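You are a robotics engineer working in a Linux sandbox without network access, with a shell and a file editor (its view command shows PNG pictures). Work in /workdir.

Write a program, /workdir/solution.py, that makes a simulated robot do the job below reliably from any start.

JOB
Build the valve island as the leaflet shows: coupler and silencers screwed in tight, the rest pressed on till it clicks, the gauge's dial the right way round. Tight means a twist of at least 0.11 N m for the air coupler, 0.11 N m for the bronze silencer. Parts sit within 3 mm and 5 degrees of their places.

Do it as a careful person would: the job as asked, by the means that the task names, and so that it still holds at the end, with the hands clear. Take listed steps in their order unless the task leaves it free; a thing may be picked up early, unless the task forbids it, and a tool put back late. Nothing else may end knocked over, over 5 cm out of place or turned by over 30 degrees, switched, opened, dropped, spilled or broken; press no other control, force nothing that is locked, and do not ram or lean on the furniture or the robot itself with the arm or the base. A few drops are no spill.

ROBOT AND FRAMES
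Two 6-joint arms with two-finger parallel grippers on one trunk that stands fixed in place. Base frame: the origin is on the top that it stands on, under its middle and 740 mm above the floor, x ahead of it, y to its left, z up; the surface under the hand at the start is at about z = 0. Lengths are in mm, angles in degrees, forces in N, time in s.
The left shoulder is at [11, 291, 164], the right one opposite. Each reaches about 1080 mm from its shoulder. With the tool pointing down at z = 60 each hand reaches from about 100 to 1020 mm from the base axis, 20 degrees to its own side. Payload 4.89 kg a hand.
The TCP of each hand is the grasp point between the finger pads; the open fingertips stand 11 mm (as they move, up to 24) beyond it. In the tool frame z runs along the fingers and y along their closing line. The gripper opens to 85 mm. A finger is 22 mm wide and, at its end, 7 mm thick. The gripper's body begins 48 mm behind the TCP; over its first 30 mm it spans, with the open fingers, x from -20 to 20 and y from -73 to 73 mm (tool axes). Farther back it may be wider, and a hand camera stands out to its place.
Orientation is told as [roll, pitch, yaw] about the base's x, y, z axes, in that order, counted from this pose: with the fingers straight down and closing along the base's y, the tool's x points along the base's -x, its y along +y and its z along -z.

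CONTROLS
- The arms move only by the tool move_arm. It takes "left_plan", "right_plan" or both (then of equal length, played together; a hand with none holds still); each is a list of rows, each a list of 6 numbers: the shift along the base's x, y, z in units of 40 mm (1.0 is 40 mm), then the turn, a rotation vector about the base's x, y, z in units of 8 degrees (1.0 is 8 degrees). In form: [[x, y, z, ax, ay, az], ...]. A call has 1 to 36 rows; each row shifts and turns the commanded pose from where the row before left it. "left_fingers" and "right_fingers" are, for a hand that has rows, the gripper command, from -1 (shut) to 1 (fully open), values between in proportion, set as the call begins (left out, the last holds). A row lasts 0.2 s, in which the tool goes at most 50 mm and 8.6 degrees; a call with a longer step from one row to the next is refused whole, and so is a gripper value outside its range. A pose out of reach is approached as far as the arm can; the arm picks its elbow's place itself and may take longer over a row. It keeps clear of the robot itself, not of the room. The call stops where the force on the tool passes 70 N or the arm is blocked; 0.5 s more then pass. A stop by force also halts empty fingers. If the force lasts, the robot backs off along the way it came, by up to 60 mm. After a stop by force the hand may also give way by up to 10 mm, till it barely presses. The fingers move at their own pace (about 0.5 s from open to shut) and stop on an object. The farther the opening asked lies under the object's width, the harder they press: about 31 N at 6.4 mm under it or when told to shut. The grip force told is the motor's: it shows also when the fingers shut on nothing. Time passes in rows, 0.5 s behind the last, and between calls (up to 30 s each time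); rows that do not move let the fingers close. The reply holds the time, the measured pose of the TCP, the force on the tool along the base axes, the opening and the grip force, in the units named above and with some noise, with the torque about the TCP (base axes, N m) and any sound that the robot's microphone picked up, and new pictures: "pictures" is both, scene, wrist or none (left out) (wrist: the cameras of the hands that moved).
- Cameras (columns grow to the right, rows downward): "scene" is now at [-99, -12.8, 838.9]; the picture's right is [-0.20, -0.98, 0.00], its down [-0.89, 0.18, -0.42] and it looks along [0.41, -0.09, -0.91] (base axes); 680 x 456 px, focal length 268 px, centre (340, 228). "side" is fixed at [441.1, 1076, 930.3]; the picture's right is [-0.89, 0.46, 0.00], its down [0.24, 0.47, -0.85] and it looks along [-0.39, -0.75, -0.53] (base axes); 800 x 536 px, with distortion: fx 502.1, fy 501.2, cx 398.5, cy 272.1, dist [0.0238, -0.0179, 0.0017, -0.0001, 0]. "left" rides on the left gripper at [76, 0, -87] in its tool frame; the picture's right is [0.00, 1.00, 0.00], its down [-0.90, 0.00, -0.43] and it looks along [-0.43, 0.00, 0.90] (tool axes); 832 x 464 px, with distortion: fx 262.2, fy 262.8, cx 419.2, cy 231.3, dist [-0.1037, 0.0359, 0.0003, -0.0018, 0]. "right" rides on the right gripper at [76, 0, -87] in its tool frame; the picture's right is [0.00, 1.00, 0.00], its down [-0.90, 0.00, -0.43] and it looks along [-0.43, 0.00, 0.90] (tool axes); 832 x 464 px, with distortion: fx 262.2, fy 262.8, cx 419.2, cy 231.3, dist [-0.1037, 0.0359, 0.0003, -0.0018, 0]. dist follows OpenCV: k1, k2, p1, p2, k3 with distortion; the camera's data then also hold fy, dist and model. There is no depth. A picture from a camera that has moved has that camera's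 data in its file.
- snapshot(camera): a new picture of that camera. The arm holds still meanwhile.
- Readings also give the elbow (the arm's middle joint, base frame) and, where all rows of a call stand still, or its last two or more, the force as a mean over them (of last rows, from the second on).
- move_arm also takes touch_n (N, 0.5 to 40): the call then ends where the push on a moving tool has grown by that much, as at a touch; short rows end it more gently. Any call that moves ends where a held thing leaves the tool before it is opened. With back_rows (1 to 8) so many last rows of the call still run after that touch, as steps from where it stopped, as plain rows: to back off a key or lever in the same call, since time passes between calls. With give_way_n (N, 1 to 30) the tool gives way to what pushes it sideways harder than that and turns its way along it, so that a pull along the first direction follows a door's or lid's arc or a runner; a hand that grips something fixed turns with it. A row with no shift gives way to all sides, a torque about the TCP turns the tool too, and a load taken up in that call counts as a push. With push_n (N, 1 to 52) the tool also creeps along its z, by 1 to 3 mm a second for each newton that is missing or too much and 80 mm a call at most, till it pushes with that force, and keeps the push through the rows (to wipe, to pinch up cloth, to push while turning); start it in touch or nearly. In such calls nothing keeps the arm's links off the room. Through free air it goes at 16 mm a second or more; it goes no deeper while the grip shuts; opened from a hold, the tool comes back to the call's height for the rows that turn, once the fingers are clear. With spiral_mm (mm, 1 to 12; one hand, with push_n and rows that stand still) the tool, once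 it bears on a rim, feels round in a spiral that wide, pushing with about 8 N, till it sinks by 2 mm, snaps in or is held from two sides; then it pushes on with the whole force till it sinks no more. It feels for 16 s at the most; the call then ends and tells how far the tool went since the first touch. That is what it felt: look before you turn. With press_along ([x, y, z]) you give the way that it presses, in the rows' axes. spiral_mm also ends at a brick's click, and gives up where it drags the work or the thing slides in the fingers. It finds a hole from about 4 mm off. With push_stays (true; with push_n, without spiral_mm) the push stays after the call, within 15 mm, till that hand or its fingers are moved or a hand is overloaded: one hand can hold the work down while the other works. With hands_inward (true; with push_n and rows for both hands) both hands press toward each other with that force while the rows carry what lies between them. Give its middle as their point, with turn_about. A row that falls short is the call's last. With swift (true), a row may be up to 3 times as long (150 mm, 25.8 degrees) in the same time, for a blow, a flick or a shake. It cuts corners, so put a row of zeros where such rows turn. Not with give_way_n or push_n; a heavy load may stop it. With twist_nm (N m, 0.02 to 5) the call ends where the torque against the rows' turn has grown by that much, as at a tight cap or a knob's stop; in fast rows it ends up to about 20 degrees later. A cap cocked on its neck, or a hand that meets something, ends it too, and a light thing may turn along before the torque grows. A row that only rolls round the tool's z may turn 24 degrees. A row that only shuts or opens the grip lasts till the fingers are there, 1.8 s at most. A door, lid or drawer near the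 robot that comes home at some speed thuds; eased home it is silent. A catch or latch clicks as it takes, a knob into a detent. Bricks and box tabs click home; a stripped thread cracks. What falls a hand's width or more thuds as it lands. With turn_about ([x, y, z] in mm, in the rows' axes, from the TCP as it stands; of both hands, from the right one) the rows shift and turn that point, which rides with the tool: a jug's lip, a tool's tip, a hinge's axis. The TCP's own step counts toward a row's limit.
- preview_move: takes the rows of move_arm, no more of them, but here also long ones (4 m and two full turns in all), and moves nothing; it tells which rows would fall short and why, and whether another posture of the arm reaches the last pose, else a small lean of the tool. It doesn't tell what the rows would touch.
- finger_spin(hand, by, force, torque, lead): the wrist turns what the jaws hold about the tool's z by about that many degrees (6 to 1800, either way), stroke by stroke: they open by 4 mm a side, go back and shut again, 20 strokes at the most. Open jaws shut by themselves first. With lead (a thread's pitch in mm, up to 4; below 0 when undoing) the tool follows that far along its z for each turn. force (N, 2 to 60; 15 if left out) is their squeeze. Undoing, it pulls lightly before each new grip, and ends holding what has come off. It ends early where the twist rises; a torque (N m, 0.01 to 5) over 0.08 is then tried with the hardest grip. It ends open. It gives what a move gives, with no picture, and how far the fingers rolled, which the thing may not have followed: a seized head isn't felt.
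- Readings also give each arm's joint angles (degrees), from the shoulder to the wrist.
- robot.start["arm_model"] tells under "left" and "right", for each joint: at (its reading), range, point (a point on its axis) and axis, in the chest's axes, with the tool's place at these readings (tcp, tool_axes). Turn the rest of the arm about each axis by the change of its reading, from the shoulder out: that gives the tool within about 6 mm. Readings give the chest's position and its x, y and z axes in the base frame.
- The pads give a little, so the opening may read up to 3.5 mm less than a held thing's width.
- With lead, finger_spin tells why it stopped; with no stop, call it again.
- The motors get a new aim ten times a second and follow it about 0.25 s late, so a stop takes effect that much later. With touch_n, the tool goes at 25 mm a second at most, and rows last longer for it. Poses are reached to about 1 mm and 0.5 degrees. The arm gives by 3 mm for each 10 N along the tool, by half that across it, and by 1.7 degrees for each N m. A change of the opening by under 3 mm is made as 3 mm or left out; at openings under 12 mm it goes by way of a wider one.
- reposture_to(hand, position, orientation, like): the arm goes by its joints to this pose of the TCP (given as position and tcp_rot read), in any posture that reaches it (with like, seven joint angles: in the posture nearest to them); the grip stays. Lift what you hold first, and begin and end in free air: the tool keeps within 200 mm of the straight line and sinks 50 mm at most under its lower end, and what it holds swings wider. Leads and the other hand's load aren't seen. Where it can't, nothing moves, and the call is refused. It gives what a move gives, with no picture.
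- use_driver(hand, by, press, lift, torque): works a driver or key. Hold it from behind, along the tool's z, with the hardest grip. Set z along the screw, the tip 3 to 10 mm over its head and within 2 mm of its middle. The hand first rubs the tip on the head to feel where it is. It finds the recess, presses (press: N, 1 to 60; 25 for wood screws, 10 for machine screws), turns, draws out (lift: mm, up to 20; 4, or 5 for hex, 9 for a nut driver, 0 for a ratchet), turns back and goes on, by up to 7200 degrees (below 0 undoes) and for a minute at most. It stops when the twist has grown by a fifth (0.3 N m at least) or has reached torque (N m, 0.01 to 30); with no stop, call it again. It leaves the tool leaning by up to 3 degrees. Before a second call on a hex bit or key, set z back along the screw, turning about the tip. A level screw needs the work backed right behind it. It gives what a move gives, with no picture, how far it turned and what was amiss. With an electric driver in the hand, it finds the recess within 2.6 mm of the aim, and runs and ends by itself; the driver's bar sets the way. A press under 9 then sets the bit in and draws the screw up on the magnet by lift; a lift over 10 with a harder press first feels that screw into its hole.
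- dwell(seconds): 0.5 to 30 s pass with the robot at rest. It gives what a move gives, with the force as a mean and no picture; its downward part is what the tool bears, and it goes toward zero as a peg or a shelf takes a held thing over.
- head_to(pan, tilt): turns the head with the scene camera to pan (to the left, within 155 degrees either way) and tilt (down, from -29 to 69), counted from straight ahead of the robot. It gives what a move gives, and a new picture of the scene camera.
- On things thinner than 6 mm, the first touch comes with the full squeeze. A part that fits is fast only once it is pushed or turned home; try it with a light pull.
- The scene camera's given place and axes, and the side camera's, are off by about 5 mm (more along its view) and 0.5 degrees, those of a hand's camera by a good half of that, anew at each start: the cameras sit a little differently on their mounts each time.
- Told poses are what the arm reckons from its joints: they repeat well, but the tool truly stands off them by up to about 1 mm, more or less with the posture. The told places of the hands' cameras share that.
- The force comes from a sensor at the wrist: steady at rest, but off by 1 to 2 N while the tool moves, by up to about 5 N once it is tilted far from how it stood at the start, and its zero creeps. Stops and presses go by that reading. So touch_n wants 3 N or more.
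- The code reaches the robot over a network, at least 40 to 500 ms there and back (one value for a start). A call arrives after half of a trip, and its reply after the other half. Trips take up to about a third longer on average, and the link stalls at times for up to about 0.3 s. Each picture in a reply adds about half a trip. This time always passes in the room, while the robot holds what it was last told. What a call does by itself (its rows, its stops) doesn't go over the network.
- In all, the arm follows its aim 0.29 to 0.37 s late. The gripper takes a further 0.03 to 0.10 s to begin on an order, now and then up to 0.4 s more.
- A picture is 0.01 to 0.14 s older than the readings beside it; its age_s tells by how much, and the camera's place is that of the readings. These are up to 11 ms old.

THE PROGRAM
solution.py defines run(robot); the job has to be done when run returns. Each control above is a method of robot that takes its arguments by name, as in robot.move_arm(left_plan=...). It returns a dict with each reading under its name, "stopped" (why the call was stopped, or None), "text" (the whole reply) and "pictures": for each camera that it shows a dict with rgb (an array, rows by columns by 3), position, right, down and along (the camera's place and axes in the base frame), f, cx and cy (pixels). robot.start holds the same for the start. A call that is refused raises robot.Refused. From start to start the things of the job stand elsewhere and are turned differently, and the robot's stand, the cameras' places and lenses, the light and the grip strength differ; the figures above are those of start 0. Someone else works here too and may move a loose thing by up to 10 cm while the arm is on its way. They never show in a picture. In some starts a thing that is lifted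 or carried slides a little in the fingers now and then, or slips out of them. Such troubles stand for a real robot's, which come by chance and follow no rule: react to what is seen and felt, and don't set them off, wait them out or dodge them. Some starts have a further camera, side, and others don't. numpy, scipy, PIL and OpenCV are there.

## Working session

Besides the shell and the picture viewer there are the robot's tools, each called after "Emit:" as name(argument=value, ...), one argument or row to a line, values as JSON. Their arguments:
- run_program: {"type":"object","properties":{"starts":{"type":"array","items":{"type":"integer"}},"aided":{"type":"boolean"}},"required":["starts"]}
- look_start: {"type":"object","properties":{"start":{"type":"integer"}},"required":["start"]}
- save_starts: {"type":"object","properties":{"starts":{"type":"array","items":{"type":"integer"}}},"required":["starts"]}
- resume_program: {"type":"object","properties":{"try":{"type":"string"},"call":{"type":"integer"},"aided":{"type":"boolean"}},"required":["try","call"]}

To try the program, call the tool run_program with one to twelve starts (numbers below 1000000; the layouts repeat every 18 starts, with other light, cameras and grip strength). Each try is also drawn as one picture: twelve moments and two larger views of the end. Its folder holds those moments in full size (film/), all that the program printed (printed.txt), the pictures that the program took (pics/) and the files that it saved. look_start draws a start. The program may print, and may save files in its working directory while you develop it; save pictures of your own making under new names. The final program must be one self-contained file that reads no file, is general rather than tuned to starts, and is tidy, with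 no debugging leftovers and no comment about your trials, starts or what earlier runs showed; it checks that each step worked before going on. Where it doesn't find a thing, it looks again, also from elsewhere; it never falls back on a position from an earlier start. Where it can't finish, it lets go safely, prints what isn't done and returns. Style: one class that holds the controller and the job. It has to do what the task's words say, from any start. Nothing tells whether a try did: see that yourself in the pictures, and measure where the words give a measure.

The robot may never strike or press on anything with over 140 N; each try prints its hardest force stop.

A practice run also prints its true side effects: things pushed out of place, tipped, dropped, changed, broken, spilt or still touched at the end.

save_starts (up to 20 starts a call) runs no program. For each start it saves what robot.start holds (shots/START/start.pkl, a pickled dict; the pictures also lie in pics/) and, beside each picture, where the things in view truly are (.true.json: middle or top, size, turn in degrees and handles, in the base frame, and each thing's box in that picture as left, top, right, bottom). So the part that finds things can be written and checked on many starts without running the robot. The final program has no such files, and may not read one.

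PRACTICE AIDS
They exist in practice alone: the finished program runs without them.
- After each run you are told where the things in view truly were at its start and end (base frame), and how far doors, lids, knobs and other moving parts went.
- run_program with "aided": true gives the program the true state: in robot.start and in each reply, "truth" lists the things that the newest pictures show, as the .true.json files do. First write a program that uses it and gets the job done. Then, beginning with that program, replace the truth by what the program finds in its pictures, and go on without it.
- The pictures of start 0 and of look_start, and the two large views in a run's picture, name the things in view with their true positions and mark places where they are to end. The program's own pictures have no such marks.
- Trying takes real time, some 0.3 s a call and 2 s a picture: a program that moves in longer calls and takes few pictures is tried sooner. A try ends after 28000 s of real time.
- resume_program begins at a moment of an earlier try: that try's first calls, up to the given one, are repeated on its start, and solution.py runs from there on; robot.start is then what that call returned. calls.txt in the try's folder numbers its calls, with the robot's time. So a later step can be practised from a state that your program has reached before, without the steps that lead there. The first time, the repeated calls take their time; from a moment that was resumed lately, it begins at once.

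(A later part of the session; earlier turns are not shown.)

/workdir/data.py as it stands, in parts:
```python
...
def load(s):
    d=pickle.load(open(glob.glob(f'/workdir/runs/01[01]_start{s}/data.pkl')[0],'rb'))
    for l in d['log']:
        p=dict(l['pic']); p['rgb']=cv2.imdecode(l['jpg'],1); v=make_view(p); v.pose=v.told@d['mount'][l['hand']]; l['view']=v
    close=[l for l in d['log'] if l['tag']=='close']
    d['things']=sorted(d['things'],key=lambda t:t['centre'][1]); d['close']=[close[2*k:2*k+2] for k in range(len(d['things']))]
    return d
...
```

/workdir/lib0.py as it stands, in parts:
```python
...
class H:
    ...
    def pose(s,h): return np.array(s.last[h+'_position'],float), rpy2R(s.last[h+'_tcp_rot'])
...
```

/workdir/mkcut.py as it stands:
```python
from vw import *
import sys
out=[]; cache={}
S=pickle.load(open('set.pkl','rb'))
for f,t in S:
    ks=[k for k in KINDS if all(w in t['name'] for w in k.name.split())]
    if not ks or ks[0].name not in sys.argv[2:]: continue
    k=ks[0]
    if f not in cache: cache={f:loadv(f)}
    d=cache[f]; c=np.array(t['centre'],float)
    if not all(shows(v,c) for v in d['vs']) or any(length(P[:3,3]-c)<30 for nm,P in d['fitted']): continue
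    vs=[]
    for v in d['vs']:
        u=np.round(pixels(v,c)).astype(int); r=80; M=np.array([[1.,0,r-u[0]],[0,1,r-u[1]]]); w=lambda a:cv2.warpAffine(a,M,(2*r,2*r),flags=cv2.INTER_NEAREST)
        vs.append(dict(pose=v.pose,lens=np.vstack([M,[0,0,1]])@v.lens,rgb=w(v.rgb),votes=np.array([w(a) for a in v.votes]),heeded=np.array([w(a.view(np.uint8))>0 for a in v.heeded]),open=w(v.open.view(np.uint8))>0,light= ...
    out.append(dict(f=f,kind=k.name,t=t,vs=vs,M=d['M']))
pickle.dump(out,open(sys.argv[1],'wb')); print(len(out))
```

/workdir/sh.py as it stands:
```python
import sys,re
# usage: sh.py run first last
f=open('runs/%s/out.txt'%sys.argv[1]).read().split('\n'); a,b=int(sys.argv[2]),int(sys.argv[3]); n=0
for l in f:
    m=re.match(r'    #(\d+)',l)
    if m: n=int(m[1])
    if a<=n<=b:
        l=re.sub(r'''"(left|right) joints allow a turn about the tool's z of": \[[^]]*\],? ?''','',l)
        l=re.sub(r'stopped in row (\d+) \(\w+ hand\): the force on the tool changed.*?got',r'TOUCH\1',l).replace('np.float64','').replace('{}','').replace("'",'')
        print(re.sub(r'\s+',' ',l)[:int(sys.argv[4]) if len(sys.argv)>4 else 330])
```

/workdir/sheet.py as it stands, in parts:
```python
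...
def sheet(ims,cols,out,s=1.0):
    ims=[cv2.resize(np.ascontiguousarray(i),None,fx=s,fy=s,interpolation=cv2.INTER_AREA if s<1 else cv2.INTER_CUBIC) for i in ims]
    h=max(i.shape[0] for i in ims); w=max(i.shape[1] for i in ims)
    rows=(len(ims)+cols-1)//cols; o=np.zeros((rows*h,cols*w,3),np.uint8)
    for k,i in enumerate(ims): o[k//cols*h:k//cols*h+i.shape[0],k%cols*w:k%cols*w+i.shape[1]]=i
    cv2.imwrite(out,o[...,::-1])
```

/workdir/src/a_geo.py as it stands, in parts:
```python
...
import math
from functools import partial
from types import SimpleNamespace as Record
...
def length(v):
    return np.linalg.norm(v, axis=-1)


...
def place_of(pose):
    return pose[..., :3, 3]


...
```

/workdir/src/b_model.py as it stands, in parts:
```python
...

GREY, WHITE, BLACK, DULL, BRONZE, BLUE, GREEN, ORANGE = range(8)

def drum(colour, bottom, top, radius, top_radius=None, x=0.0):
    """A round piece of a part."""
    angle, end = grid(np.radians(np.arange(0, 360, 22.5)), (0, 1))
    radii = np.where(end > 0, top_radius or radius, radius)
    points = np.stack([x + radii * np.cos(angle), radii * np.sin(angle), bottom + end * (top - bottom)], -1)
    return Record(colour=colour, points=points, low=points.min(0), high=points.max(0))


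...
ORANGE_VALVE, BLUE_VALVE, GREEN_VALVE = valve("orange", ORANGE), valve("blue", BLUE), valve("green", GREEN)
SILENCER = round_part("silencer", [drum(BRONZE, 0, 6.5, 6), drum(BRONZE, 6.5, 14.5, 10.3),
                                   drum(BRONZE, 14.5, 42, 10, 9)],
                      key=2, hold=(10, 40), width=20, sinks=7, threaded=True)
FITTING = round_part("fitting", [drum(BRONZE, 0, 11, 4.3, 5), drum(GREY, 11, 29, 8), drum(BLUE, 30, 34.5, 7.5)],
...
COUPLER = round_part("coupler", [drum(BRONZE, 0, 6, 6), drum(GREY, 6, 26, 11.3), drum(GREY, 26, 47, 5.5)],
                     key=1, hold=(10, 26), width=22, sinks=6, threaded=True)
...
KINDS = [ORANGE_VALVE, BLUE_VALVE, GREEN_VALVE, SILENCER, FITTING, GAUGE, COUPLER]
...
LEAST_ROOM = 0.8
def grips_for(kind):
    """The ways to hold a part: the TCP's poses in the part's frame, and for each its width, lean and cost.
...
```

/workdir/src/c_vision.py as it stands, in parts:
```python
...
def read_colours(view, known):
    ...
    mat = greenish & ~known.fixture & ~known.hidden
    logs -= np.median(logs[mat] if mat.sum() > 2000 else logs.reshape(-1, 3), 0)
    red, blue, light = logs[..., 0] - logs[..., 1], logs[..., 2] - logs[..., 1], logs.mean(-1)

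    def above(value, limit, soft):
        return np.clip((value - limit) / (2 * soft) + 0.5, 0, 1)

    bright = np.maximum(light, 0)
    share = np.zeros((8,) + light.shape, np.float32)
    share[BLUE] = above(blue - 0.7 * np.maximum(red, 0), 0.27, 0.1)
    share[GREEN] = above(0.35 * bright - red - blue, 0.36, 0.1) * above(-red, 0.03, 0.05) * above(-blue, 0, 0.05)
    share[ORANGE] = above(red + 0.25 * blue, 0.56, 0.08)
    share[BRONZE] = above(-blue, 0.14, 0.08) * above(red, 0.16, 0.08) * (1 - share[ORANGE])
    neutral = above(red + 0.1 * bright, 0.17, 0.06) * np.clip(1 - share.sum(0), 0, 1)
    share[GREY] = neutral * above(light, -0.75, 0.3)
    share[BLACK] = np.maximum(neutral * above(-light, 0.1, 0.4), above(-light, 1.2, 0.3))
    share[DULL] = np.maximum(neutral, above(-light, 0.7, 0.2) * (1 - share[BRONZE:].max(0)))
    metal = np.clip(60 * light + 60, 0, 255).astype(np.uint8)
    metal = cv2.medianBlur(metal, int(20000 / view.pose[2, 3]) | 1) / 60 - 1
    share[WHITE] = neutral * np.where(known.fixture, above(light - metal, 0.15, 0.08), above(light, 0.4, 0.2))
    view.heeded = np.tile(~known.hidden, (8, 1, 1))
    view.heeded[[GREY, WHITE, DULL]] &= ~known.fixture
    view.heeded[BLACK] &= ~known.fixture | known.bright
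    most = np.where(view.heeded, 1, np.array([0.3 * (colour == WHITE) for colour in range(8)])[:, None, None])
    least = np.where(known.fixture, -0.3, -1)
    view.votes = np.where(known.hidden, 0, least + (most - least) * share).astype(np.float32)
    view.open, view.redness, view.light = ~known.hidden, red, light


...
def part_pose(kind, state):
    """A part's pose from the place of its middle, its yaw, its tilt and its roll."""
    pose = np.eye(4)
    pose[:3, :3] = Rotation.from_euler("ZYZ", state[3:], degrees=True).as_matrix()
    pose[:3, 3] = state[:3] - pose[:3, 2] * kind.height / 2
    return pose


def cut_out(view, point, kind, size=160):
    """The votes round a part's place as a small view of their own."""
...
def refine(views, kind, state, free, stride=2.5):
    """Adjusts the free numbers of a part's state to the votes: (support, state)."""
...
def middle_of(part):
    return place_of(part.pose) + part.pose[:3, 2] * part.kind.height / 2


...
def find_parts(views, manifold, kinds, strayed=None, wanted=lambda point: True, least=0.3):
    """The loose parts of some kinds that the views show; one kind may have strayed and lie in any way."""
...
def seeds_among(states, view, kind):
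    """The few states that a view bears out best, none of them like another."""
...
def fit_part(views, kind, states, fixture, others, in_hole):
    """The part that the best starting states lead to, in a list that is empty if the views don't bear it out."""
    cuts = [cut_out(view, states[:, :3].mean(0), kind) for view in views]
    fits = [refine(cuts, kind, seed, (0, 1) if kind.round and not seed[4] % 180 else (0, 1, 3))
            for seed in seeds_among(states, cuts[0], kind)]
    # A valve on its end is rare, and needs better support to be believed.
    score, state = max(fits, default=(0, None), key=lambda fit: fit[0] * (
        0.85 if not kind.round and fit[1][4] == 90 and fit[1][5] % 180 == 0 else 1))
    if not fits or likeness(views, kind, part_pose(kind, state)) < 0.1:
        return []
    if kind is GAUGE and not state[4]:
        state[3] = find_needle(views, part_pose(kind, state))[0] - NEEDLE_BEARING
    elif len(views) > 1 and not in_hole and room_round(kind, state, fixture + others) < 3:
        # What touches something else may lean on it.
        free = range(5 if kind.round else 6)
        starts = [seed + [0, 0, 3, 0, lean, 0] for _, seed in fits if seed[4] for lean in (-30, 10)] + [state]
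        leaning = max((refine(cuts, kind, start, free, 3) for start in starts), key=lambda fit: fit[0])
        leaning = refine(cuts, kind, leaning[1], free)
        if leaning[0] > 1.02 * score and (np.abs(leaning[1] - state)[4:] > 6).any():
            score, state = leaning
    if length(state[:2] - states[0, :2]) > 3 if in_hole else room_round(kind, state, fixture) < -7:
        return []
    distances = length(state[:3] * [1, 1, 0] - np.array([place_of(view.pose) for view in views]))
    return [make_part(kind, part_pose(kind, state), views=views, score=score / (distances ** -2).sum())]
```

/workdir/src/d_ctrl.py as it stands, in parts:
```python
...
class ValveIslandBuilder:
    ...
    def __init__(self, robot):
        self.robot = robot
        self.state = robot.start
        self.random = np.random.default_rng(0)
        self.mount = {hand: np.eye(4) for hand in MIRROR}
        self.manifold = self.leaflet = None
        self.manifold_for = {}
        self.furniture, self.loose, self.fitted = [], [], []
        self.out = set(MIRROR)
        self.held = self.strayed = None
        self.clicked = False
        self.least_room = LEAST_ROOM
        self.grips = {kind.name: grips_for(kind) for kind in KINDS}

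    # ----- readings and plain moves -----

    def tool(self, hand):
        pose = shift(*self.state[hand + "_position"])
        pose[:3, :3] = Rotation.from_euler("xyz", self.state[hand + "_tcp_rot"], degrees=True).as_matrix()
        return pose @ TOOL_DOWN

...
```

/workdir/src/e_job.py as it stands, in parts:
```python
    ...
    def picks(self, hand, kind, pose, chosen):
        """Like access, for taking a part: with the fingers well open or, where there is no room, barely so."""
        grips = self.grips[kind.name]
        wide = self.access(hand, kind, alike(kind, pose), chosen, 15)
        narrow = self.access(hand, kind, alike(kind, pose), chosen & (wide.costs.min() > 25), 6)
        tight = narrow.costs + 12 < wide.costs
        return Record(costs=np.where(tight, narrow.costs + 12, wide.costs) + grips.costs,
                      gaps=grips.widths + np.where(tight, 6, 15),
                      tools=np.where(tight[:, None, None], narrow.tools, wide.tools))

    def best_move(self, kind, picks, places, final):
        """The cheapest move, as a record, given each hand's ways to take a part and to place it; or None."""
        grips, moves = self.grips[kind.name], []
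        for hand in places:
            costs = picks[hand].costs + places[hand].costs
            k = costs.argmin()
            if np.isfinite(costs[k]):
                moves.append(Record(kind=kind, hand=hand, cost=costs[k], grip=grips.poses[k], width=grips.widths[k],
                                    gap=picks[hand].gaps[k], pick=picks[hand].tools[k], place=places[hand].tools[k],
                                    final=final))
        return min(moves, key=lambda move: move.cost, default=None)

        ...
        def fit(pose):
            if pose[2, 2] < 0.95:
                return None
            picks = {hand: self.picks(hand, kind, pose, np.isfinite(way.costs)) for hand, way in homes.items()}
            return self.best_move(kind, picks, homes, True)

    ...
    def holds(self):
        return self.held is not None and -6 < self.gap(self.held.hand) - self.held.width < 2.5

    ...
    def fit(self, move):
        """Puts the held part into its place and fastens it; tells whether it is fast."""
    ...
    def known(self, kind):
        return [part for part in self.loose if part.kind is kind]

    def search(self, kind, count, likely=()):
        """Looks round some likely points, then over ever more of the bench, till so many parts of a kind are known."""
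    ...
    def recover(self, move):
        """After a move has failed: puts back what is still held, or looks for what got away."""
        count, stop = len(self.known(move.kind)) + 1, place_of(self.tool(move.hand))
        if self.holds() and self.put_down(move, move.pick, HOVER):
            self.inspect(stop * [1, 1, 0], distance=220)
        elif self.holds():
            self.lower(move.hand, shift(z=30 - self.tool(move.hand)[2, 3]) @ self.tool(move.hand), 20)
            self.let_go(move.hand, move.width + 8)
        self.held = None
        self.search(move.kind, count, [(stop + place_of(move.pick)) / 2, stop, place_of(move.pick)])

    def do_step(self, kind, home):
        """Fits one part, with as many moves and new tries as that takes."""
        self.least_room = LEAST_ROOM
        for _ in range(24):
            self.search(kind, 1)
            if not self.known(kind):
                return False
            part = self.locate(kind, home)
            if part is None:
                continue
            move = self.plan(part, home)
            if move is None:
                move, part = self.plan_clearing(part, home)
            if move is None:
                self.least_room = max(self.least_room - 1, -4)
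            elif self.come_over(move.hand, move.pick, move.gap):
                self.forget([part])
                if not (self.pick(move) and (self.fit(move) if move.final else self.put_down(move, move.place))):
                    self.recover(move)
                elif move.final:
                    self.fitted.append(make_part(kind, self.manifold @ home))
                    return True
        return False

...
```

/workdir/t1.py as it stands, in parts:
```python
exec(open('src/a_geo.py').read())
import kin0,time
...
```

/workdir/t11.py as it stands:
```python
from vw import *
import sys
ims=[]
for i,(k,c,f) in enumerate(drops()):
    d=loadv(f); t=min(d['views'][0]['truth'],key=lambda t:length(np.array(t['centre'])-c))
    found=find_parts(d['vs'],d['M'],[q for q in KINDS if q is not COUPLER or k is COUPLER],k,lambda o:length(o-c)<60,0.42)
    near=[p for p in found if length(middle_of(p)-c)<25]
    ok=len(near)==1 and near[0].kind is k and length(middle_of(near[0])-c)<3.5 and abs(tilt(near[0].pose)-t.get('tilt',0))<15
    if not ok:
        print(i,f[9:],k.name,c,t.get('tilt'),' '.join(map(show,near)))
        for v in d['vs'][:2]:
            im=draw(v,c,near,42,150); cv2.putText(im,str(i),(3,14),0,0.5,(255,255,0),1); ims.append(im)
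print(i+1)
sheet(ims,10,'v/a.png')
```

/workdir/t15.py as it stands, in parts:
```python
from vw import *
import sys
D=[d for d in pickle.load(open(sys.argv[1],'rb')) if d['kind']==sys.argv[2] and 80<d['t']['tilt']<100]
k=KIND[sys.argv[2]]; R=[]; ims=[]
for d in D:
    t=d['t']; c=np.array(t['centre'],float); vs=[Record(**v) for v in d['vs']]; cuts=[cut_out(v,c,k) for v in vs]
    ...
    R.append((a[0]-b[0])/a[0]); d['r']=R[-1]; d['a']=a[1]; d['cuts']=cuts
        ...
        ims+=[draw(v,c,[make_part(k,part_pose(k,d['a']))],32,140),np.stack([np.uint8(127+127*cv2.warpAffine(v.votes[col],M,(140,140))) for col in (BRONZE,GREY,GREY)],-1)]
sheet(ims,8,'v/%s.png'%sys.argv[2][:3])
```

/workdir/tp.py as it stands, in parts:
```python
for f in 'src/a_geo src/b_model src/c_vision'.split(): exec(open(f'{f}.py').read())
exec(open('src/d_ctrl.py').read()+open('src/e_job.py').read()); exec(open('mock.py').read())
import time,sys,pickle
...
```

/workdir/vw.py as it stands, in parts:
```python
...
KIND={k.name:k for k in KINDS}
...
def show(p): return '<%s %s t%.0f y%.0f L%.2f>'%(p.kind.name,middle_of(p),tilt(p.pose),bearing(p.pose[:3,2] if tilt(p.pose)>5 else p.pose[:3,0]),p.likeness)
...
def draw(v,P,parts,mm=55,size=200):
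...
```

```bash
cd /workdir; python - <<'E'
p='src/b_model.py'; s=open(p).read()
s=s.replace("GREY, WHITE, BLACK, DULL, BRONZE, BLUE, GREEN, ORANGE = range(8)","# Sinter and brass are the redder and the yellower kind of bronze.\nCOLOURS = GREY, WHITE, BLACK, DULL, BRONZE, BLUE, GREEN, ORANGE, SINTER, BRASS = range(10)")
s=s.replace('''drum(BRONZE, 6.5, 14.5, 10.3),
                                   drum(BRONZE, 14.5, 42, 10, 9)],
                      key=2, hold=(10, 40), width=20, sinks=7, threaded=True)''','''drum(BRASS, 6.5, 14.5, 10.3),
                                   drum(SINTER, 14.5, 42, 10, 9)],
                      key=2, hold=(10, 40), width=20, sinks=7, threaded=True)
SILENCER.looks[0].rests.append((180, 180, 21))''')
open(p,'w').write(s)
p='src/c_vision.py'; s=open(p).read()
s=s.replace("share = np.zeros((8,) + light.shape, np.float32)","share = np.zeros((len(COLOURS),) + light.shape, np.float32)")
s=s.replace('''    metal = np.clip(60''','''    share[SINTER] = share[BRONZE] * (0.68 + 0.32 * above(red, 0.49, 0.04))
    share[BRASS] = share[BRONZE] * (1 - 0.32 * above(red, 0.51, 0.04))
    metal = np.clip(60''')
s=s.replace("np.tile(~known.hidden, (8, 1, 1))","np.tile(~known.hidden, (len(COLOURS), 1, 1))")
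s=s.replace("np.array([0.3 * (colour == WHITE) for colour in range(8)])[:, None, None]","0.3 * np.equal(COLOURS, WHITE)[:, None, None]")
s=s.replace('''            for seed in seeds_among(states, cuts[0], kind)]
''','''            for seed in seeds_among(states, cuts[0], kind)]
    if fits and kind.round:
        # A round part may well lie the other way round.
        best = max(fits, key=lambda fit: fit[0])[1]
        if best[4] == 90:
            fits += [refine(cuts, kind, best + [0, 0, 0, about, 0, 0], (0, 1, 3)) for about in (0, 180)]
''')
open(p,'w').write(s)
E
python mkcut.py sil.pkl silencer coupler;  python t15.py sil.pkl silencer
cat > t17.py <<'E'
from vw import *
import sys
D=[d for f in sys.argv[1].split(',') for d in pickle.load(open(f,'rb'))]; E={}; ims=[]
for i,d in enumerate(D):
    k=KIND[d['kind']]; t=d['t']; c=np.array(t['centre'],float); vs=[Record(**v) for v in d['vs']]; cuts=[cut_out(v,c,k) for v in vs]
    for v in vs: v.votes=v.votes.copy()
    ref=max((refine(cuts,k,np.array([*c,t['yaw']+q,t['tilt'],180]),(0,1,3)) for q in (90,-90)),key=lambda f:f[0])[1]; R=part_pose(k,ref)
    P=[p for p in find_parts(vs,d['M'],[q for q in KINDS if q is not COUPLER or k is COUPLER],None,lambda o:length(o-c)<45,0.42) if p.kind is k and length(middle_of(p)-c)<15]
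    e=P and np.degrees(np.arccos(np.clip(P[0].pose[:3,2]@R[:3,2],-1,1)))
    if P: E.setdefault((k.name,round(t['tilt']/90)),[]).append([*middle_of(P[0])-c,e,10*P[0].likeness])
    if not P or e>12 or length(middle_of(P[0])-c)>3.2:
        print(i,d['f'][5:],c,t['tilt'],P and (show(P[0]),round(e)))
        for v in vs: ims.append(draw(v,c,P,36,120))
for q in E: print(q,len(E[q]),np.mean(E[q],0),np.std(E[q],0),np.min(E[q],0)[-1].round(1))
if ims: sheet(ims[:60],12,'v/%s.png'%sys.argv[1][:3])
E
python mkcut.py fit.pkl fitting; (python t17.py sil.pkl > o1.txt & python t17.py fit.pkl > o2.txt; wait); cat o1.txt o2.txt | head -50
```

```text
115
38 [-50 -48 -46 -45 -42 -41 -27 -26  22  23  25  26  26  27  27  28  28  30  30  31  31  31  31  32  33  33  33  33  33  33  34  34  34  34  34  34  35  35]
68
29 015_start4/views_0249.pkl [309. -22.  47.] 90 []
58 016_start1/views_0090.pkl [ 367. -350.   10.] 91 ('<silencer [ 364.8 -351.3    7.4] t97 y173 L0.80>', 6)
64 016_start1/views_0184.pkl [ 531. -321.   21.] 180 []
65 016_start1/views_0206.pkl [ 525. -316.   21.] 180 []
66 016_start1/views_0229.pkl [ 524. -317.   21.] 180 []
67 016_start1/views_0274.pkl [ 522. -314.   21.] 180 []
68 016_start1/views_0296.pkl [ 521. -313.   21.] 180 []
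69 016_start1/views_0318.pkl [ 522. -312.   21.] 180 []
70 016_start1/views_0384.pkl [ 526. -308.   21.] 180 []
71 016_start1/views_0406.pkl [ 526. -308.   21.] 180 []
72 016_start1/views_0428.pkl [ 526. -308.   21.] 180 []
73 016_start1/views_0561.pkl [ 526. -299.   21.] 180 []
74 016_start1/views_0606.pkl [ 525. -298.   21.] 180 []
75 016_start1/views_0628.pkl [ 524. -299.   21.] 180 []
76 016_start1/views_0672.pkl [ 523. -296.   21.] 180 []
84 016_start11/views_0162.pkl [ 201. -890.   21.] 180 []
85 016_start11/views_0184.pkl [ 200. -889.   21.] 180 []
86 016_start11/views_0207.pkl [ 199. -889.   21.] 180 []
89 016_start11/views_0320.pkl [ 205. -880.   21.] 180 []
90 016_start11/views_0342.pkl [ 205. -881.   21.] 180 []
91 016_start11/views_0365.pkl [ 210. -882.   21.] 180 []
92 016_start11/views_0590.pkl [ 210. -888.   21.] 180 []
93 016_start11/views_0612.pkl [ 210. -888.   21.] 180 []
104 016_start6/views_0139.pkl [ 401. -451.   21.] 180 []
105 016_start6/views_0161.pkl [ 401. -451.   21.] 180 []
106 016_start6/views_0183.pkl [ 402. -452.   21.] 180 []
107 016_start6/views_0296.pkl [ 404. -453.   21.] 180 []
108 016_start6/views_0318.pkl [ 405. -453.   21.] 180 []
109 016_start6/views_0340.pkl [ 406. -453.   21.] 180 []
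110 016_start6/views_0362.pkl [ 407. -453.   21.] 180 []
111 016_start6/views_0473.pkl [ 415. -447.   21.] 180 []
112 016_start6/views_0495.pkl [ 415. -447.   21.] 180 []
113 016_start6/views_0517.pkl [ 413. -450.   21.] 180 []
114 016_start6/views_0627.pkl [ 413. -453.   21.] 180 []
('silencer', 1) 41 [-0.2  0.1 -0.   1.7  8. ] [0.9 0.7 0.4 1.8 0.5] 6.5
('coupler', 1) 22 [ 0.4 -0.1  0.1  0.8  7.7] [0.7 0.6 0.5 1.1 0.6] 6.4
('silencer', 0) 13 [ 0.4  0.  -0.   0.   7.6] [0.8 0.5 0.1 0.  0.5] 6.9
('coupler', 0) 6 [ 0.3  0.4 -0.5  0.   7.5] [0.9 0.4 0.  0.  0.4] 6.8
6 015_start0/views_0216.pkl [ 349. -506.    8.] 90 ('<fitting [ 349.8 -507.3    8. ] t90 y-67 L0.59>', 43)
7 015_start10/views_0077.pkl [444. -81.   8.] 90 ('<fitting [444.2 -80.2   8. ] t90 y30 L0.73>', 98)
8 015_start10/views_0081.pkl [444. -81.   8.] 90 ('<fitting [444.2 -80.1   8. ] t90 y31 L0.78>', 98)
19 015_start2/views_0079.pkl [444. -57.   8.] 90 ('<fitting [445.1 -57.1   8. ] t90 y-95 L0.83>', 94)
23 015_start2/views_0109.pkl [217.  67.   8.] 90 []
27 015_start2/views_0167.pkl [ 436. -300.    8.] 90 ('<fitting [ 437.2 -299.7    8. ] t90 y-34 L0.74>', 84)
29 015_start3/views_0081.pkl [418. -82.   8.] 90 []
35 015_start4/views_0080.pkl [ 453. -204.    8.] 90 ('<fitting [ 454.1 -203.7    8. ] t90 y176 L0.72>', 86)
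36 015_start4/views_0084.pkl [ 453. -204.    8.] 90 ('<fitting [ 454.1 -203.7    8. ] t90 y176 L0.70>', 90)
41 015_start5/views_0081.pkl [ 416. -261.    8.] 90 ('<fitting [ 416.5 -261.9    8. ] t90 y-105 L0.78>', 92)
45 015_start5/views_0111.pkl [235.   4.  11.] 105 []
47 015_start5/views_0123.pkl [390. 117.   9.] 73 ('<fitting [390.6 117.6   8.2] t72 y-175 L0.73>', 83)
```

```bash
cd /workdir; sed -i 's/^SILENCER.looks\[0\].rests.append((180, 180, 21))/SILENCER.looks.append(look(SILENCER.pieces[1], [(180, 180, 21)]))/' src/b_model.py
sed -i 's/is COUPLER\],None,lambda/is COUPLER],k,lambda/; s/for q in (90,-90)),key/for q in (90,-90,0,180,45,135,-45,-135)),key/' t17.py; (python t17.py sil.pkl > o1.txt & python t17.py fit.pkl > o2.txt; wait); cat o1.txt o2.txt | head -30
```

```text
29 015_start4/views_0249.pkl [309. -22.  47.] 90 []
('silencer', 1) 41 [-0.2  0.1  0.   1.8  8. ] [0.9 0.7 0.4 1.9 0.5] 6.5
('coupler', 1) 22 [ 0.4 -0.1  0.1  0.9  7.7] [0.7 0.6 0.5 1.1 0.6] 6.4
('silencer', 0) 13 [ 0.4 -0.  -0.   0.   7.6] [0.9 0.5 0.1 0.  0.5] 6.9
('coupler', 0) 6 [ 0.3  0.4 -0.5  0.   7.5] [0.9 0.4 0.  0.  0.4] 6.8
('silencer', 2) 32 [-0.2 -0.3  0.   0.   7.8] [0.6 0.4 0.  0.  0.3] 7.1
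23 015_start2/views_0109.pkl [217.  67.   8.] 90 []
29 015_start3/views_0081.pkl [418. -82.   8.] 90 []
45 015_start5/views_0111.pkl [235.   4.  11.] 105 []
('fitting', 1) 53 [ 0.4  0.2 -0.   0.4  7.5] [0.6 0.6 0.1 0.4 0.8] 5.4
('fitting', 0) 12 [ 0.1 -0.1  0.4  0.7  7.5] [0.8 0.7 0.5 2.3 0.5] 6.4
```

View /workdir/v/fit.png

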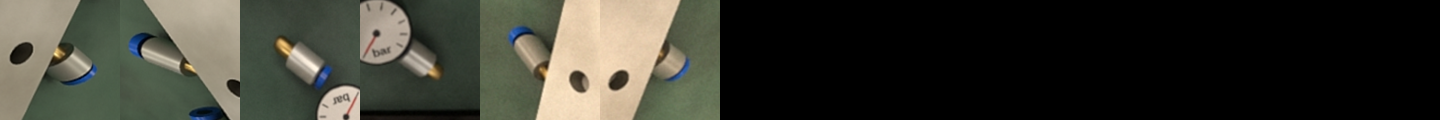

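```bash
cd /workdir; python - <<'E'
p='src/e_job.py'; s=open(p).read()
s=s.replace("self.held.width < 2.5","self.held.width < 4.5")
s=s.replace("wide.costs) + grips.costs,","wide.costs) + grips.costs + self.doubts[hand, kind.name],")
s=s.replace("gap=picks[hand].gaps[k], pick","lean=grips.leans[k], gap=picks[hand].gaps[k], pick")
s=s.replace('''        count, stop = len(self.known(move.kind)) + 1, place_of(self.tool(move.hand))
''','''        count, stop = len(self.known(move.kind)) + 1, place_of(self.tool(move.hand))
        grips = self.grips[move.kind.name]
        self.doubts[move.hand, move.kind.name] += 4.0 * (grips.leans == move.lean) * (grips.widths == move.width)
''')
s=s.replace("        self.least_room = LEAST_ROOM\n        for _","        self.least_room = LEAST_ROOM\n        self.doubts.clear()\n        for _")
open(p,'w').write(s)
p='src/d_ctrl.py'; s=open(p).read()
s=s.replace('''        self.grips = {kind.name: grips_for(kind) for kind in KINDS}
''','''        self.grips = {kind.name: grips_for(kind) for kind in KINDS}
        # For each hand and kind of part: what its grips cost on top for having failed in this step.
        self.doubts = defaultdict(float)
''')
open(p,'w').write(s)
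p='src/a_geo.py'; s=open(p).read()
s=s.replace("from functools","from collections import defaultdict\nfrom functools"); open(p,'w').write(s)
E
./build.sh x_log.py; python tp.py 0 | cut -c1-300; python t11.py
```

```text
0 bad 0 cpu 38 cou r0>0 c155 r37>52 r0>0 | sil r0>0 | sil l30>60 r0>0 | ora r0>0 r53>38 r0>0 | blu r37>52 r0>0 | gre r37>52 r0>0 | blu r30>60 r0>0 | gre r30>60 r15>15 | fit r60>30 r0>0 | fit r0>0 (4s) r52>38 r0>0 | fit r0>0 (5s) r60>30 r0>0 | fit r45>45 r0>0 | fit r38>52 (3s) r0>0 | gau r0>0
47 start4/views_0249.pkl coupler [309. -22.  47.] 90 
63 start8/views_0099.pkl gauge [364.  24.  55.] 0 
73
```

Emit:
run_program(
  starts=[1,11,5,6],
  aided=true,
)

```text
start 1: the program ran to its end; ended at 1672 s after 531 calls; force stops 0; side effects: none; picture: runs/017_start1/film.png
truly, at the start (base frame, mm): air coupler middle [454.0, -247.0, 11.0], turned 26.0 degrees; bronze silencer middle [408.0, -283.0, 10.0], turned 31.0 degrees; bronze silencer middle [367.0, -350.0, 10.0], turned -99.0 degrees; orange solenoid valve middle [369.0, 395.0, 12.0], turned -152.0 degrees; blue solenoid valve middle [129.0, 235.0, 12.0], turned 108.0 degrees; green solenoid valve middle [225.0, 293.0, 12.0], turned -143.0 degrees; blue solenoid valve middle [427.0, 276.0, 12.0], turned 5.0 degrees; green solenoid valve middle [509.0, 352.0, 12.0], turned -7.0 degrees; push-in fitting middle [431.0, -79.0, 8.0], turned 69.0 degrees; push-in fitting middle [158.0, -266.0, 8.0], turned -175.0 degrees; push-in fitting middle [440.0, -145.0, 8.0], turned 31.0 degrees; push-in fitting middle [173.0, -20.0, 8.0], turned -84.0 degrees; push-in fitting middle [215.0, 66.0, 8.0], turned 118.0 degrees; pressure gauge middle [203.0, -425.0, 19.0], turned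 -23.0 degrees; leaflet middle [610.0, -16.0, 133.0], turned -92.0 degrees; leaflet middle [599.0, 740.0, 133.0], turned -90.0 degrees
truly, at the end (base frame, mm): air coupler middle [276.0, 158.0, 53.0], turned 159.0 degrees; bronze silencer middle [278.0, -138.0, 50.0], turned 154.0 degrees; bronze silencer middle [344.0, -138.0, 50.0], turned 77.0 degrees; orange solenoid valve middle [330.0, 110.0, 62.0], turned -90.0 degrees; blue solenoid valve middle [330.0, -40.0, 62.0], turned -89.0 degrees; green solenoid valve middle [330.0, 10.0, 62.0], turned -90.0 degrees; blue solenoid valve middle [330.0, 60.0, 62.0], turned -90.0 degrees; green solenoid valve middle [330.0, -90.0, 62.0], turned -90.0 degrees; push-in fitting middle [270.0, 110.0, 42.0], turned 177.0 degrees; push-in fitting middle [270.0, -90.0, 42.0], turned -90.0 degrees; push-in fitting middle [270.0, -40.0, 42.0], turned 23.0 degrees; push-in fitting middle [270.0, 10.0, 42.0], turned -63.0 degrees; push-in fitting middle [270.0, 60.0, 42.0], turned 97.0 degrees; pressure gauge middle [344.0, 158.0, 44.0], turned -89.0 degrees

start 11: the program ran to its end; ended at 1424 s after 490 calls; force stops 1, the hardest at 70 N; side effects: none; picture: runs/017_start11/film.png
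truly, at the start (base frame, mm): air coupler middle [371.0, -702.0, 11.0], turned -21.0 degrees; bronze silencer middle [365.0, -749.0, 10.0], turned -1.0 degrees; bronze silencer middle [338.0, -841.0, 10.0], turned -57.0 degrees; orange solenoid valve middle [201.0, -184.0, 12.0], turned 163.0 degrees; blue solenoid valve middle [26.0, -218.0, 12.0], turned -9.0 degrees; green solenoid valve middle [74.0, -108.0, 12.0], turned -127.0 degrees; blue solenoid valve middle [298.0, -148.0, 26.0], turned -72.0 degrees; green solenoid valve middle [385.0, -250.0, 12.0], turned 155.0 degrees; push-in fitting middle [450.0, -714.0, 8.0], turned -83.0 degrees; push-in fitting middle [314.0, -900.0, 8.0], turned 139.0 degrees; push-in fitting middle [371.0, -354.0, 8.0], turned -18.0 degrees; push-in fitting middle [423.0, -846.0, 8.0], turned -79.0 degrees; pressure gauge middle [250.0, -767.0, 28.0], turned -90.0 degrees; leaflet middle [552.0, -427.0, 133.0], turned -91.0 degrees; thumb nut middle [260.0, 202.0, 151.0], turned -90.0 degrees; burnt punch middle [230.0, 55.0, 35.0], turned 90.0 degrees
truly, at the end (base frame, mm): air coupler middle [226.0, -292.0, 53.0], turned -15.0 degrees; bronze silencer middle [228.0, -588.0, 50.0], turned 5.0 degrees; bronze silencer middle [294.0, -588.0, 50.0], turned -34.0 degrees; orange solenoid valve middle [280.0, -340.0, 62.0], turned -90.0 degrees; blue solenoid valve middle [280.0, -490.0, 62.0], turned -90.0 degrees; green solenoid valve middle [280.0, -540.0, 62.0], turned -90.0 degrees; blue solenoid valve middle [280.0, -390.0, 62.0], turned -89.0 degrees; green solenoid valve middle [280.0, -440.0, 62.0], turned -89.0 degrees; push-in fitting middle [220.0, -440.0, 42.0], turned 56.0 degrees; push-in fitting middle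 [220.0, -490.0, 42.0], turned 132.0 degrees; push-in fitting middle [220.0, -340.0, 42.0], turned 79.0 degrees; push-in fitting middle [220.0, -390.0, 42.0], turned -154.0 degrees; push-in fitting middle [220.0, -540.0, 42.0], turned -23.0 degrees; pressure gauge middle [294.0, -292.0, 44.0], turned -91.0 degrees

start 5: the program ran to its end; ended at 1898 s after 606 calls; force stops 0; side effects: none; picture: runs/017_start5/film.png
truly, at the start (base frame, mm): air coupler middle [326.0, -175.0, 11.0], turned -87.0 degrees; bronze silencer middle [362.0, -270.0, 34.0], turned 90.0 degrees; bronze silencer middle [369.0, -356.0, 10.0], turned -79.0 degrees; orange solenoid valve middle [278.0, 258.0, 12.0], turned -175.0 degrees; blue solenoid valve middle [106.0, 208.0, 12.0], turned 165.0 degrees; green solenoid valve middle [411.0, 436.0, 12.0], turned -53.0 degrees; blue solenoid valve middle [417.0, 211.0, 12.0], turned 0.0 degrees; green solenoid valve middle [458.0, 322.0, 12.0], turned -42.0 degrees; push-in fitting middle [416.0, -261.0, 8.0], turned 76.0 degrees; push-in fitting middle [431.0, -141.0, 8.0], turned -145.0 degrees; push-in fitting middle [161.0, -14.0, 8.0], turned 30.0 degrees; push-in fitting middle [390.0, 117.0, 9.0], turned -3.0 degrees; push-in fitting middle [235.0, 4.0, 11.0], turned -127.0 degrees; pressure gauge middle [268.0, -431.0, 19.0], turned -87.0 degrees; leaflet middle [600.0, 11.0, 133.0], turned -87.0 degrees; burnt punch middle [280.0, 505.0, 35.0], turned 90.0 degrees
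truly, at the end (base frame, mm): air coupler middle [276.0, 158.0, 53.0], turned -46.0 degrees; bronze silencer middle [278.0, -138.0, 50.0], turned 91.0 degrees; bronze silencer middle [344.0, -138.0, 50.0], turned -150.0 degrees; orange solenoid valve middle [330.0, 110.0, 62.0], turned -90.0 degrees; blue solenoid valve middle [330.0, -40.0, 62.0], turned -91.0 degrees; green solenoid valve middle [330.0, 10.0, 62.0], turned -89.0 degrees; blue solenoid valve middle [330.0, 60.0, 62.0], turned -90.0 degrees; green solenoid valve middle [330.0, -90.0, 62.0], turned -90.0 degrees; push-in fitting middle [270.0, -90.0, 42.0], turned 5.0 degrees; push-in fitting middle [270.0, -40.0, 42.0], turned -169.0 degrees; push-in fitting middle [270.0, 110.0, 42.0], turned 11.0 degrees; push-in fitting middle [270.0, 60.0, 42.0], turned -33.0 degrees; push-in fitting middle [270.0, 10.0, 42.0], turned -146.0 degrees; pressure gauge middle [344.0, 158.0, 44.0], turned -81.0 degrees

start 6: the program ran to its end; ended at 1422 s after 492 calls; force stops 0; side effects: none; picture: runs/017_start6/film.png
truly, at the start (base frame, mm): air coupler middle [369.0, -270.0, 11.0], turned 112.0 degrees; bronze silencer middle [389.0, -339.0, 10.0], turned -121.0 degrees; bronze silencer middle [300.0, -460.0, 10.0], turned -136.0 degrees; orange solenoid valve middle [312.0, 329.0, 12.0], turned -33.0 degrees; blue solenoid valve middle [193.0, 210.0, 12.0], turned 14.0 degrees; green solenoid valve middle [165.0, 312.0, 12.0], turned -140.0 degrees; blue solenoid valve middle [302.0, 176.0, 26.0], turned -72.0 degrees; green solenoid valve middle [392.0, 123.0, 12.0], turned 146.0 degrees; push-in fitting middle [491.0, -370.0, 8.0], turned -79.0 degrees; push-in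 fitting middle [115.0, -36.0, 8.0], turned -59.0 degrees; push-in fitting middle [61.0, -106.0, 8.0], turned 129.0 degrees; push-in fitting middle [392.0, -126.0, 8.0], turned -59.0 degrees; pressure gauge middle [250.0, -367.0, 28.0], turned -90.0 degrees; leaflet middle [573.0, -26.0, 133.0], turned -89.0 degrees
truly, at the end (base frame, mm): air coupler middle [226.0, 108.0, 53.0], turned -45.0 degrees; bronze silencer middle [228.0, -188.0, 50.0], turned -52.0 degrees; bronze silencer middle [294.0, -188.0, 50.0], turned -134.0 degrees; orange solenoid valve middle [280.0, 60.0, 62.0], turned -90.0 degrees; blue solenoid valve middle [280.0, -89.0, 62.0], turned -90.0 degrees; green solenoid valve middle [280.0, -140.0, 62.0], turned -90.0 degrees; blue solenoid valve middle [280.0, 10.0, 62.0], turned -90.0 degrees; green solenoid valve middle [280.0, -40.0, 62.0], turned -90.0 degrees; push-in fitting middle [220.0, -140.0, 42.0], turned -28.0 degrees; push-in fitting middle [220.0, 10.0, 42.0], turned 58.0 degrees; push-in fitting middle [220.0, -90.0, 42.0], turned -158.0 degrees; push-in fitting middle [220.0, -40.0, 42.0], turned -127.0 degrees; push-in fitting middle [220.0, 60.0, 42.0], turned -33.0 degrees; pressure gauge middle [294.0, 108.0, 44.0], turned -88.0 degrees
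```

```bash
cd /workdir; rm -rf runs/017*/pics; cat > sm.py <<'E'
import sys,re,glob
for f in sorted(glob.glob('runs/%s_start*/out.txt'%sys.argv[1])):
    L=open(f).read().split('\n'); print('==',f[5:-8],L[-2][:80]); kind=''; out=[]
    for l in L:
        m=re.match(r'\d+ > do_step (\w+)',l)
        if m: kind=m[1][:3]
        m=re.match(r'\d+ (pick|put_down|fit) = False.*#(\d+)',l)
        if m: out.append('%s:%s#%s'%(kind,m[1],m[2]))
        m=re.match(r'\d+ (survey|plan_clearing) .*#(\d+)',l)
        if m and kind: out.append('%s:%s#%s'%(kind,m[1].upper(),m[2]))
        if re.match(r'\d+ plan = None',l): out.append(kind+':noplan')
        if 'NOROUTE' in l: out.append(kind+':noroute')
        m=re.match(r'    #(\d+)',l)
        if m:
            for w,t in (('left the tool','DROP'),('leant','LEANT'),('blocked','BLOCKED'),('passed','FORCE'),('out of reach','REACH'),('pop','POP'),('crack','CRACK'),('backed off','BACKED')):
                if w in l: out.append('%s#%s'%(t,m[1]))
            if "'push_n': 46" in l: out.append('p46#'+m[1])
            if re.search(r"'push_n': (40|50)",l): out.append('TIP#'+m[1])
    print('  ',' '.join(out)[:1500])
E
python sm.py 017; for s in 1 5 6 11; do awk '/do_step gauge/{f=1} f' runs/017_start$s/out.txt | grep -v "^ *#.*-> p.*g8[0-9]" | tail -n 19 > /tmp/g$s.txt; done; tr -s ' ' < /tmp/g5.txt | cut -c1-250
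```

```text
== 017_start1 END 1671.7 cpu 119.109247349 fitted 14
   cou:pick#65 p46#419 TIP#425 p46#479 TIP#485
== 017_start11 END 1424.3 cpu 86.983246394 fitted 14
   FORCE#242 p46#439 TIP#445
== 017_start5 END 1897.5 cpu 137.734349453 fitted 14
   gre:pick#233 DROP#293 blu:fit#293 DROP#338 blu:fit#338 blu:fit#353 p46#441 p46#509 TIP#515 p46#555 p46#584 TIP#590
== 017_start6 END 1422.0 cpu 105.838545713 fitted 14
   sil:pick#143
1848 > inspect [ 267.7 -431.6 18.5] right
1858 inspect = <gauge [ 267.9 -431.6 18.5] t0 y1 L1.00> (cpu 0.5, #595)
 truth gauge [('pressure gauge', array([-0.1, -0.6, -0.5]))]
1858 plan = [gauge right w33 gap48 cost17 pick[ 272.2 -427.3 44.6] lean15 place[348.5 161.6 70.1] lean15 grip[ 4.3 4.3 44.7] FINAL] (cpu 0.6, #595)
 #596 1863 move r n14 d[-25.4 35. -0.9] {'right_fingers': 0.13} -> p[ 271.3 -427.8 99.5] r[-0.2 15.2 45.7] F[ 1.1 -0.2 1.3] g48.2 
 #597 1866 move r n3 d[ 0.9 0.5 -54.9] {'touch_n': 6} -> p[ 272.1 -426.8 44.8] r[-0.1 15.2 46.1] F[0.7 0.4 0.4] g48.2 
 #598 1868 move r n2 d[0. 0. 0.] {'right_fingers': -1.0} -> p[ 272.2 -426.9 44.9] r[-0.1 15.2 46.1] F[0.5 0.3 0.4] g32.8 
 #599 1870 move r n3 d[ 0. 0. 55.] -> p[ 272. -426.9 99.6] r[-0.1 15.2 46.1] F[1.1 0.7 0.5] g32.8 
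1870 pick = True (cpu 0.0, #599)
 #600 1875 move r n21 d[ 76.5 588.7 25.3] -> p[348.4 161.7 125. ] r[ 0.2 14.5 44.8] F[0.7 0.4 0.8] g32.4 
 #601 1878 move r n2 d[ 0.1 -0.1 -37.9] {'touch_n': 4} -> p[348.9 162.2 86.7] r[-0.1 14.9 45.1] F[0.8 0.2 0.9] g32.4 
 #602 1879 move r n9 d[ -0.4 -0.6 -21.6] {'touch_n': 3.5} -> p[348.3 161.5 78.8] r[ 0.1 14.9 45.1] F[ 0.5 2.4 -0.3] g32.4 row 5 (right hand): TOUCH 
 #603 1889 move r n3 d[0. 0. 0.] {'push_n': 38, 'spiral_mm': 4} -> p[347.5 162.7 69.7] r[-1.7 15.2 44.6] F[1.5 0.3 2.7] g32.8 row 3 (right hand): SANK {'the right tool went since the first touch': [-0.8, 0.4, -1.7], 'heard': 'snap'}
 #604 1891 move r n2 d[0. 0. 0.] {'right_fingers': -0.04} -> p[347.1 162.9 69.7] r[-2.3 15.1 44.4] F[ 1.3 -0.1 1.5] g41.0 
 #605 1892 move r n3 d[ 0. 0. 55.] -> p[347. 162.4 124.6] r[-2.3 15. 44.5] F[ 1. -0.1 0.8] g41.0 
1892 fit = True (cpu 0.1, #605)
1892 do_step = True (cpu 1.9, #605)
 #606 1898 move r n20 d[-409.8 -444.9 549.1] -> p[ -62.5 -282.8 674.5] r[-0.2 -0.4 84.9] F[ 1.5 0.2 -0.6] g41.0 
END 1897.5 cpu 137.734349453 fitted 14
```

```bash
cd /workdir; python sh.py 017_start11 236 247 330; echo; python sh.py 017_start1 61 65 250 | grep -v inspect; python sh.py 017_start6 139 143 250| grep -v inspect; python sh.py 017_start5 229 233 250| grep -v inspect
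```

```text
 #236 778 move l n1 d[-0.2 0.7 0.5] -> p[ 277.5 -167.9 29.4] r[ 0. -7.2 -30.3] F[ 0.8 -1. -0.5] g79.2 
 #237 779 move l n2 d[0. 0. 0.] {left_fingers: -1.0} -> p[ 277.4 -168. 29.6] r[ 0.1 -7.1 -30.3] F[ 1.2 -1.4 -0.3] g64.0 
 #238 780 move l n3 d[ 0. 0. 55.] -> p[ 277.4 -167.6 84.3] r[ 0.1 -7.1 -30.3] F[ 0.8 -1.1 -2. ] g64.0 
780 pick = True (cpu 0.0, #238)
 #239 784 move l n13 d[ 3.1 -270. 35.3] -> p[ 280.4 -438.3 119.4] r[ -0.1 -7.8 -89.9] F[ 1.4 -0.7 -1.4] g64.0 
 #240 786 move l n2 d[ 0.2 1.1 -38. ] {touch_n: 4} -> p[ 281.1 -436.7 81.2] r[ 0.2 -7.4 -89.8] F[ 0.9 -1.1 -1.7] g64.0 
 #241 788 move l n9 d[ -0.5 -0.5 -21.8] {touch_n: 3.5} -> p[ 280.3 -436.8 74.2] r[ 0.2 -7.4 -89.8] F[ 0.6 -0.9 -1.2] g64.0 row 5 (left hand): TOUCH 
 #242 796 move l n3 d[0. 0. 0.] {push_n: 38, spiral_mm: 4} -> p[ 280.2 -437.2 63.5] r[ 0.4 -7.7 -89.4] F[ 0.9 -1.1 -0.8] g64.0 row 3 (left hand): the force on the tool passed its limit at 70 N (the readings are from after the stop) {the left tool went since the first touch: [-0.1, -0.1, -8.5], heard: snap, stops so far: 1, the h
 #243 798 move l n2 d[0. 0. 0.] {left_fingers: 0.69} -> p[ 280.2 -437.2 63.5] r[ 0.3 -7.8 -89.4] F[ 1.1 -1.4 -0.1] g72.9 {stops so far: 1, the hardest at 70 N}
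 #244 800 move l n3 d[ 0. 0. 55.] -> p[ 280.3 -437.2 118.2] r[ 0.1 -7.7 -89.3] F[ 0.7 -1.3 -0.5] g72.9 {stops so far: 1, the hardest at 70 N}
800 fit = True (cpu 0.1, #244)
800 do_step = True (cpu 4.2, #244)
800 > do_step blue valve [ 20. -50. 36.]
800 plan = [blue valve left w64 gap79 cost70 pick[ 30. -217.9 22.4] lean45 place[ 10.2 -207.9 28.8] lean45 grip[ -0. -10.4 28.8] ] (cpu 0.4, #244)
800 > inspect [ 26.7 -217.6 12. ] left
 #245 804 move l n10 d[-253.2 161.2 -30. ] {left_fingers: 1.0} -> p[ 28. -276.5 88.4] r[ -0.1 -0.1 -89.8] F[ 1.1 -0.1 -0.2] g85.3 {stops so far: 1, the hardest at 70 N}
 #247 809 move l n19 d[27.8 90.2 7.7] {left_fingers: 1.0} -> p[ 54.6 -185.2 96.2] r[ 6.2 -10.3 59.3] F[ 0.5 -1.4 0.1] g85.3 {stops so far: 1, the hardest at 70 N}
809 inspect = <blue valve [ 26.5 -217.9 12. ] t90 y-95 L0.92> (cpu 0.9, #248)
 truth blue valve [(blue solenoid valve, array([0.5, 0.1, 0. ]))]
809 plan = [blue valve left w64 gap79 cost68 pick[ 29.8 -218.2 22.4] lean45 place[ 49. -204.5 28.8] lean45 grip[ -0. -10.4 28.8] ] (cpu 0.3, #248)

 #61 147 move r n13 d[-34.8 -19.8 -15.3] {right_fingers: -0.13} -> p[ 455.3 -250.6 82.4] r[ 0.5 -37.6 116.6] F[ 1.9 -0.9 0.8] g36.8 
 #62 150 move r n3 d[ 0.2 -0. -54.7] {touch_n: 6} -> p[ 455.7 -250.6 27.8] r[ 0. -37.3 117.5] F[ 1.5 -0.6 1. ] g36.8 
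 #63 151 move r n2 d[0. 0. 0.] {right_fingers: -1.0} -> p[ 455.6 -250.7 27.8] r[ 0. -37.3 117.5] F[ 2. -0.4 0.8] g0.0 
 #64 153 move r n2 d[0. 0. 0.] {right_fingers: -0.13} -> p[ 455.6 -250.7 27.9] r[ 0. -37.3 117.5] F[ 1.8 -0.5 0.9] g36.8 
 #65 155 move r n3 d[ 0. 0. 55.] -> p[ 455.8 -250.5 82.6] r[ 0. -37.2 117.5] F[ 1.4 -0.9 0. ] g36.8 
155 pick = False (cpu 0.0, #65)
 #139 467 move r n11 d[-26.1 -6.5 -18.1] {right_fingers: -0.18} -> p[ 372.4 -480.8 80.1] r[-0.3 52.4 42.8] F[ 1. -0.3 0.8] g35.6 
 #140 470 move r n3 d[ -0.6 -0.6 -54.8] {touch_n: 6} -> p[ 371.7 -481.9 25.2] r[-0.1 52.6 43.4] F[ 2.1 -0.2 2.2] g35.6 
 #141 471 move r n2 d[0. 0. 0.] {right_fingers: -1.0} -> p[ 371.7 -481.8 25.1] r[-0.1 52.6 43.4] F[ 2.4 -0.4 2.1] g0.0 
 #142 472 move r n2 d[0. 0. 0.] {right_fingers: -0.18} -> p[ 371.7 -481.9 25. ] r[-0.1 52.6 43.4] F[ 2.7 -0.2 2.1] g34.8 
 #143 474 move r n3 d[ 0. 0. 55.] -> p[ 371.7 -481.8 80.1] r[-0.1 52.5 43.3] F[ 1.8 -0.4 1.8] g34.8 
474 pick = False (cpu 0.0, #143)
 #229 804 move r n6 d[-39.4 0.2 -19.1] {right_fingers: 0.86} -> p[458.4 321.1 80.4] r[ -0.1 7.5 -38.4] F[1.6 0.6 0.5] g79.2 
 #230 807 move r n3 d[ -0.5 -0. -55.4] {touch_n: 6} -> p[458.2 320.8 24.5] r[ 0.1 7.7 -37.9] F[0.5 0.5 0.3] g79.2 
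 #231 809 move r n2 d[0. 0. 0.] {right_fingers: -1.0} -> p[457.9 321.4 25.5] r[ 0.1 7.6 -37.9] F[0.6 0.5 3.9] g0.0 
 #232 811 move r n2 d[0. 0. 0.] {right_fingers: 0.86} -> p[458. 320.6 24.3] r[ 0. 7.6 -37.9] F[0.8 0.9 0.3] g79.6 
 #233 813 move r n3 d[ 0. 0. 55.] -> p[457.7 320.5 79.1] r[ 0.1 7.6 -38. ] F[ 0. 0.9 -0.1] g79.6 
813 pick = False (cpu 0.0, #233)
```

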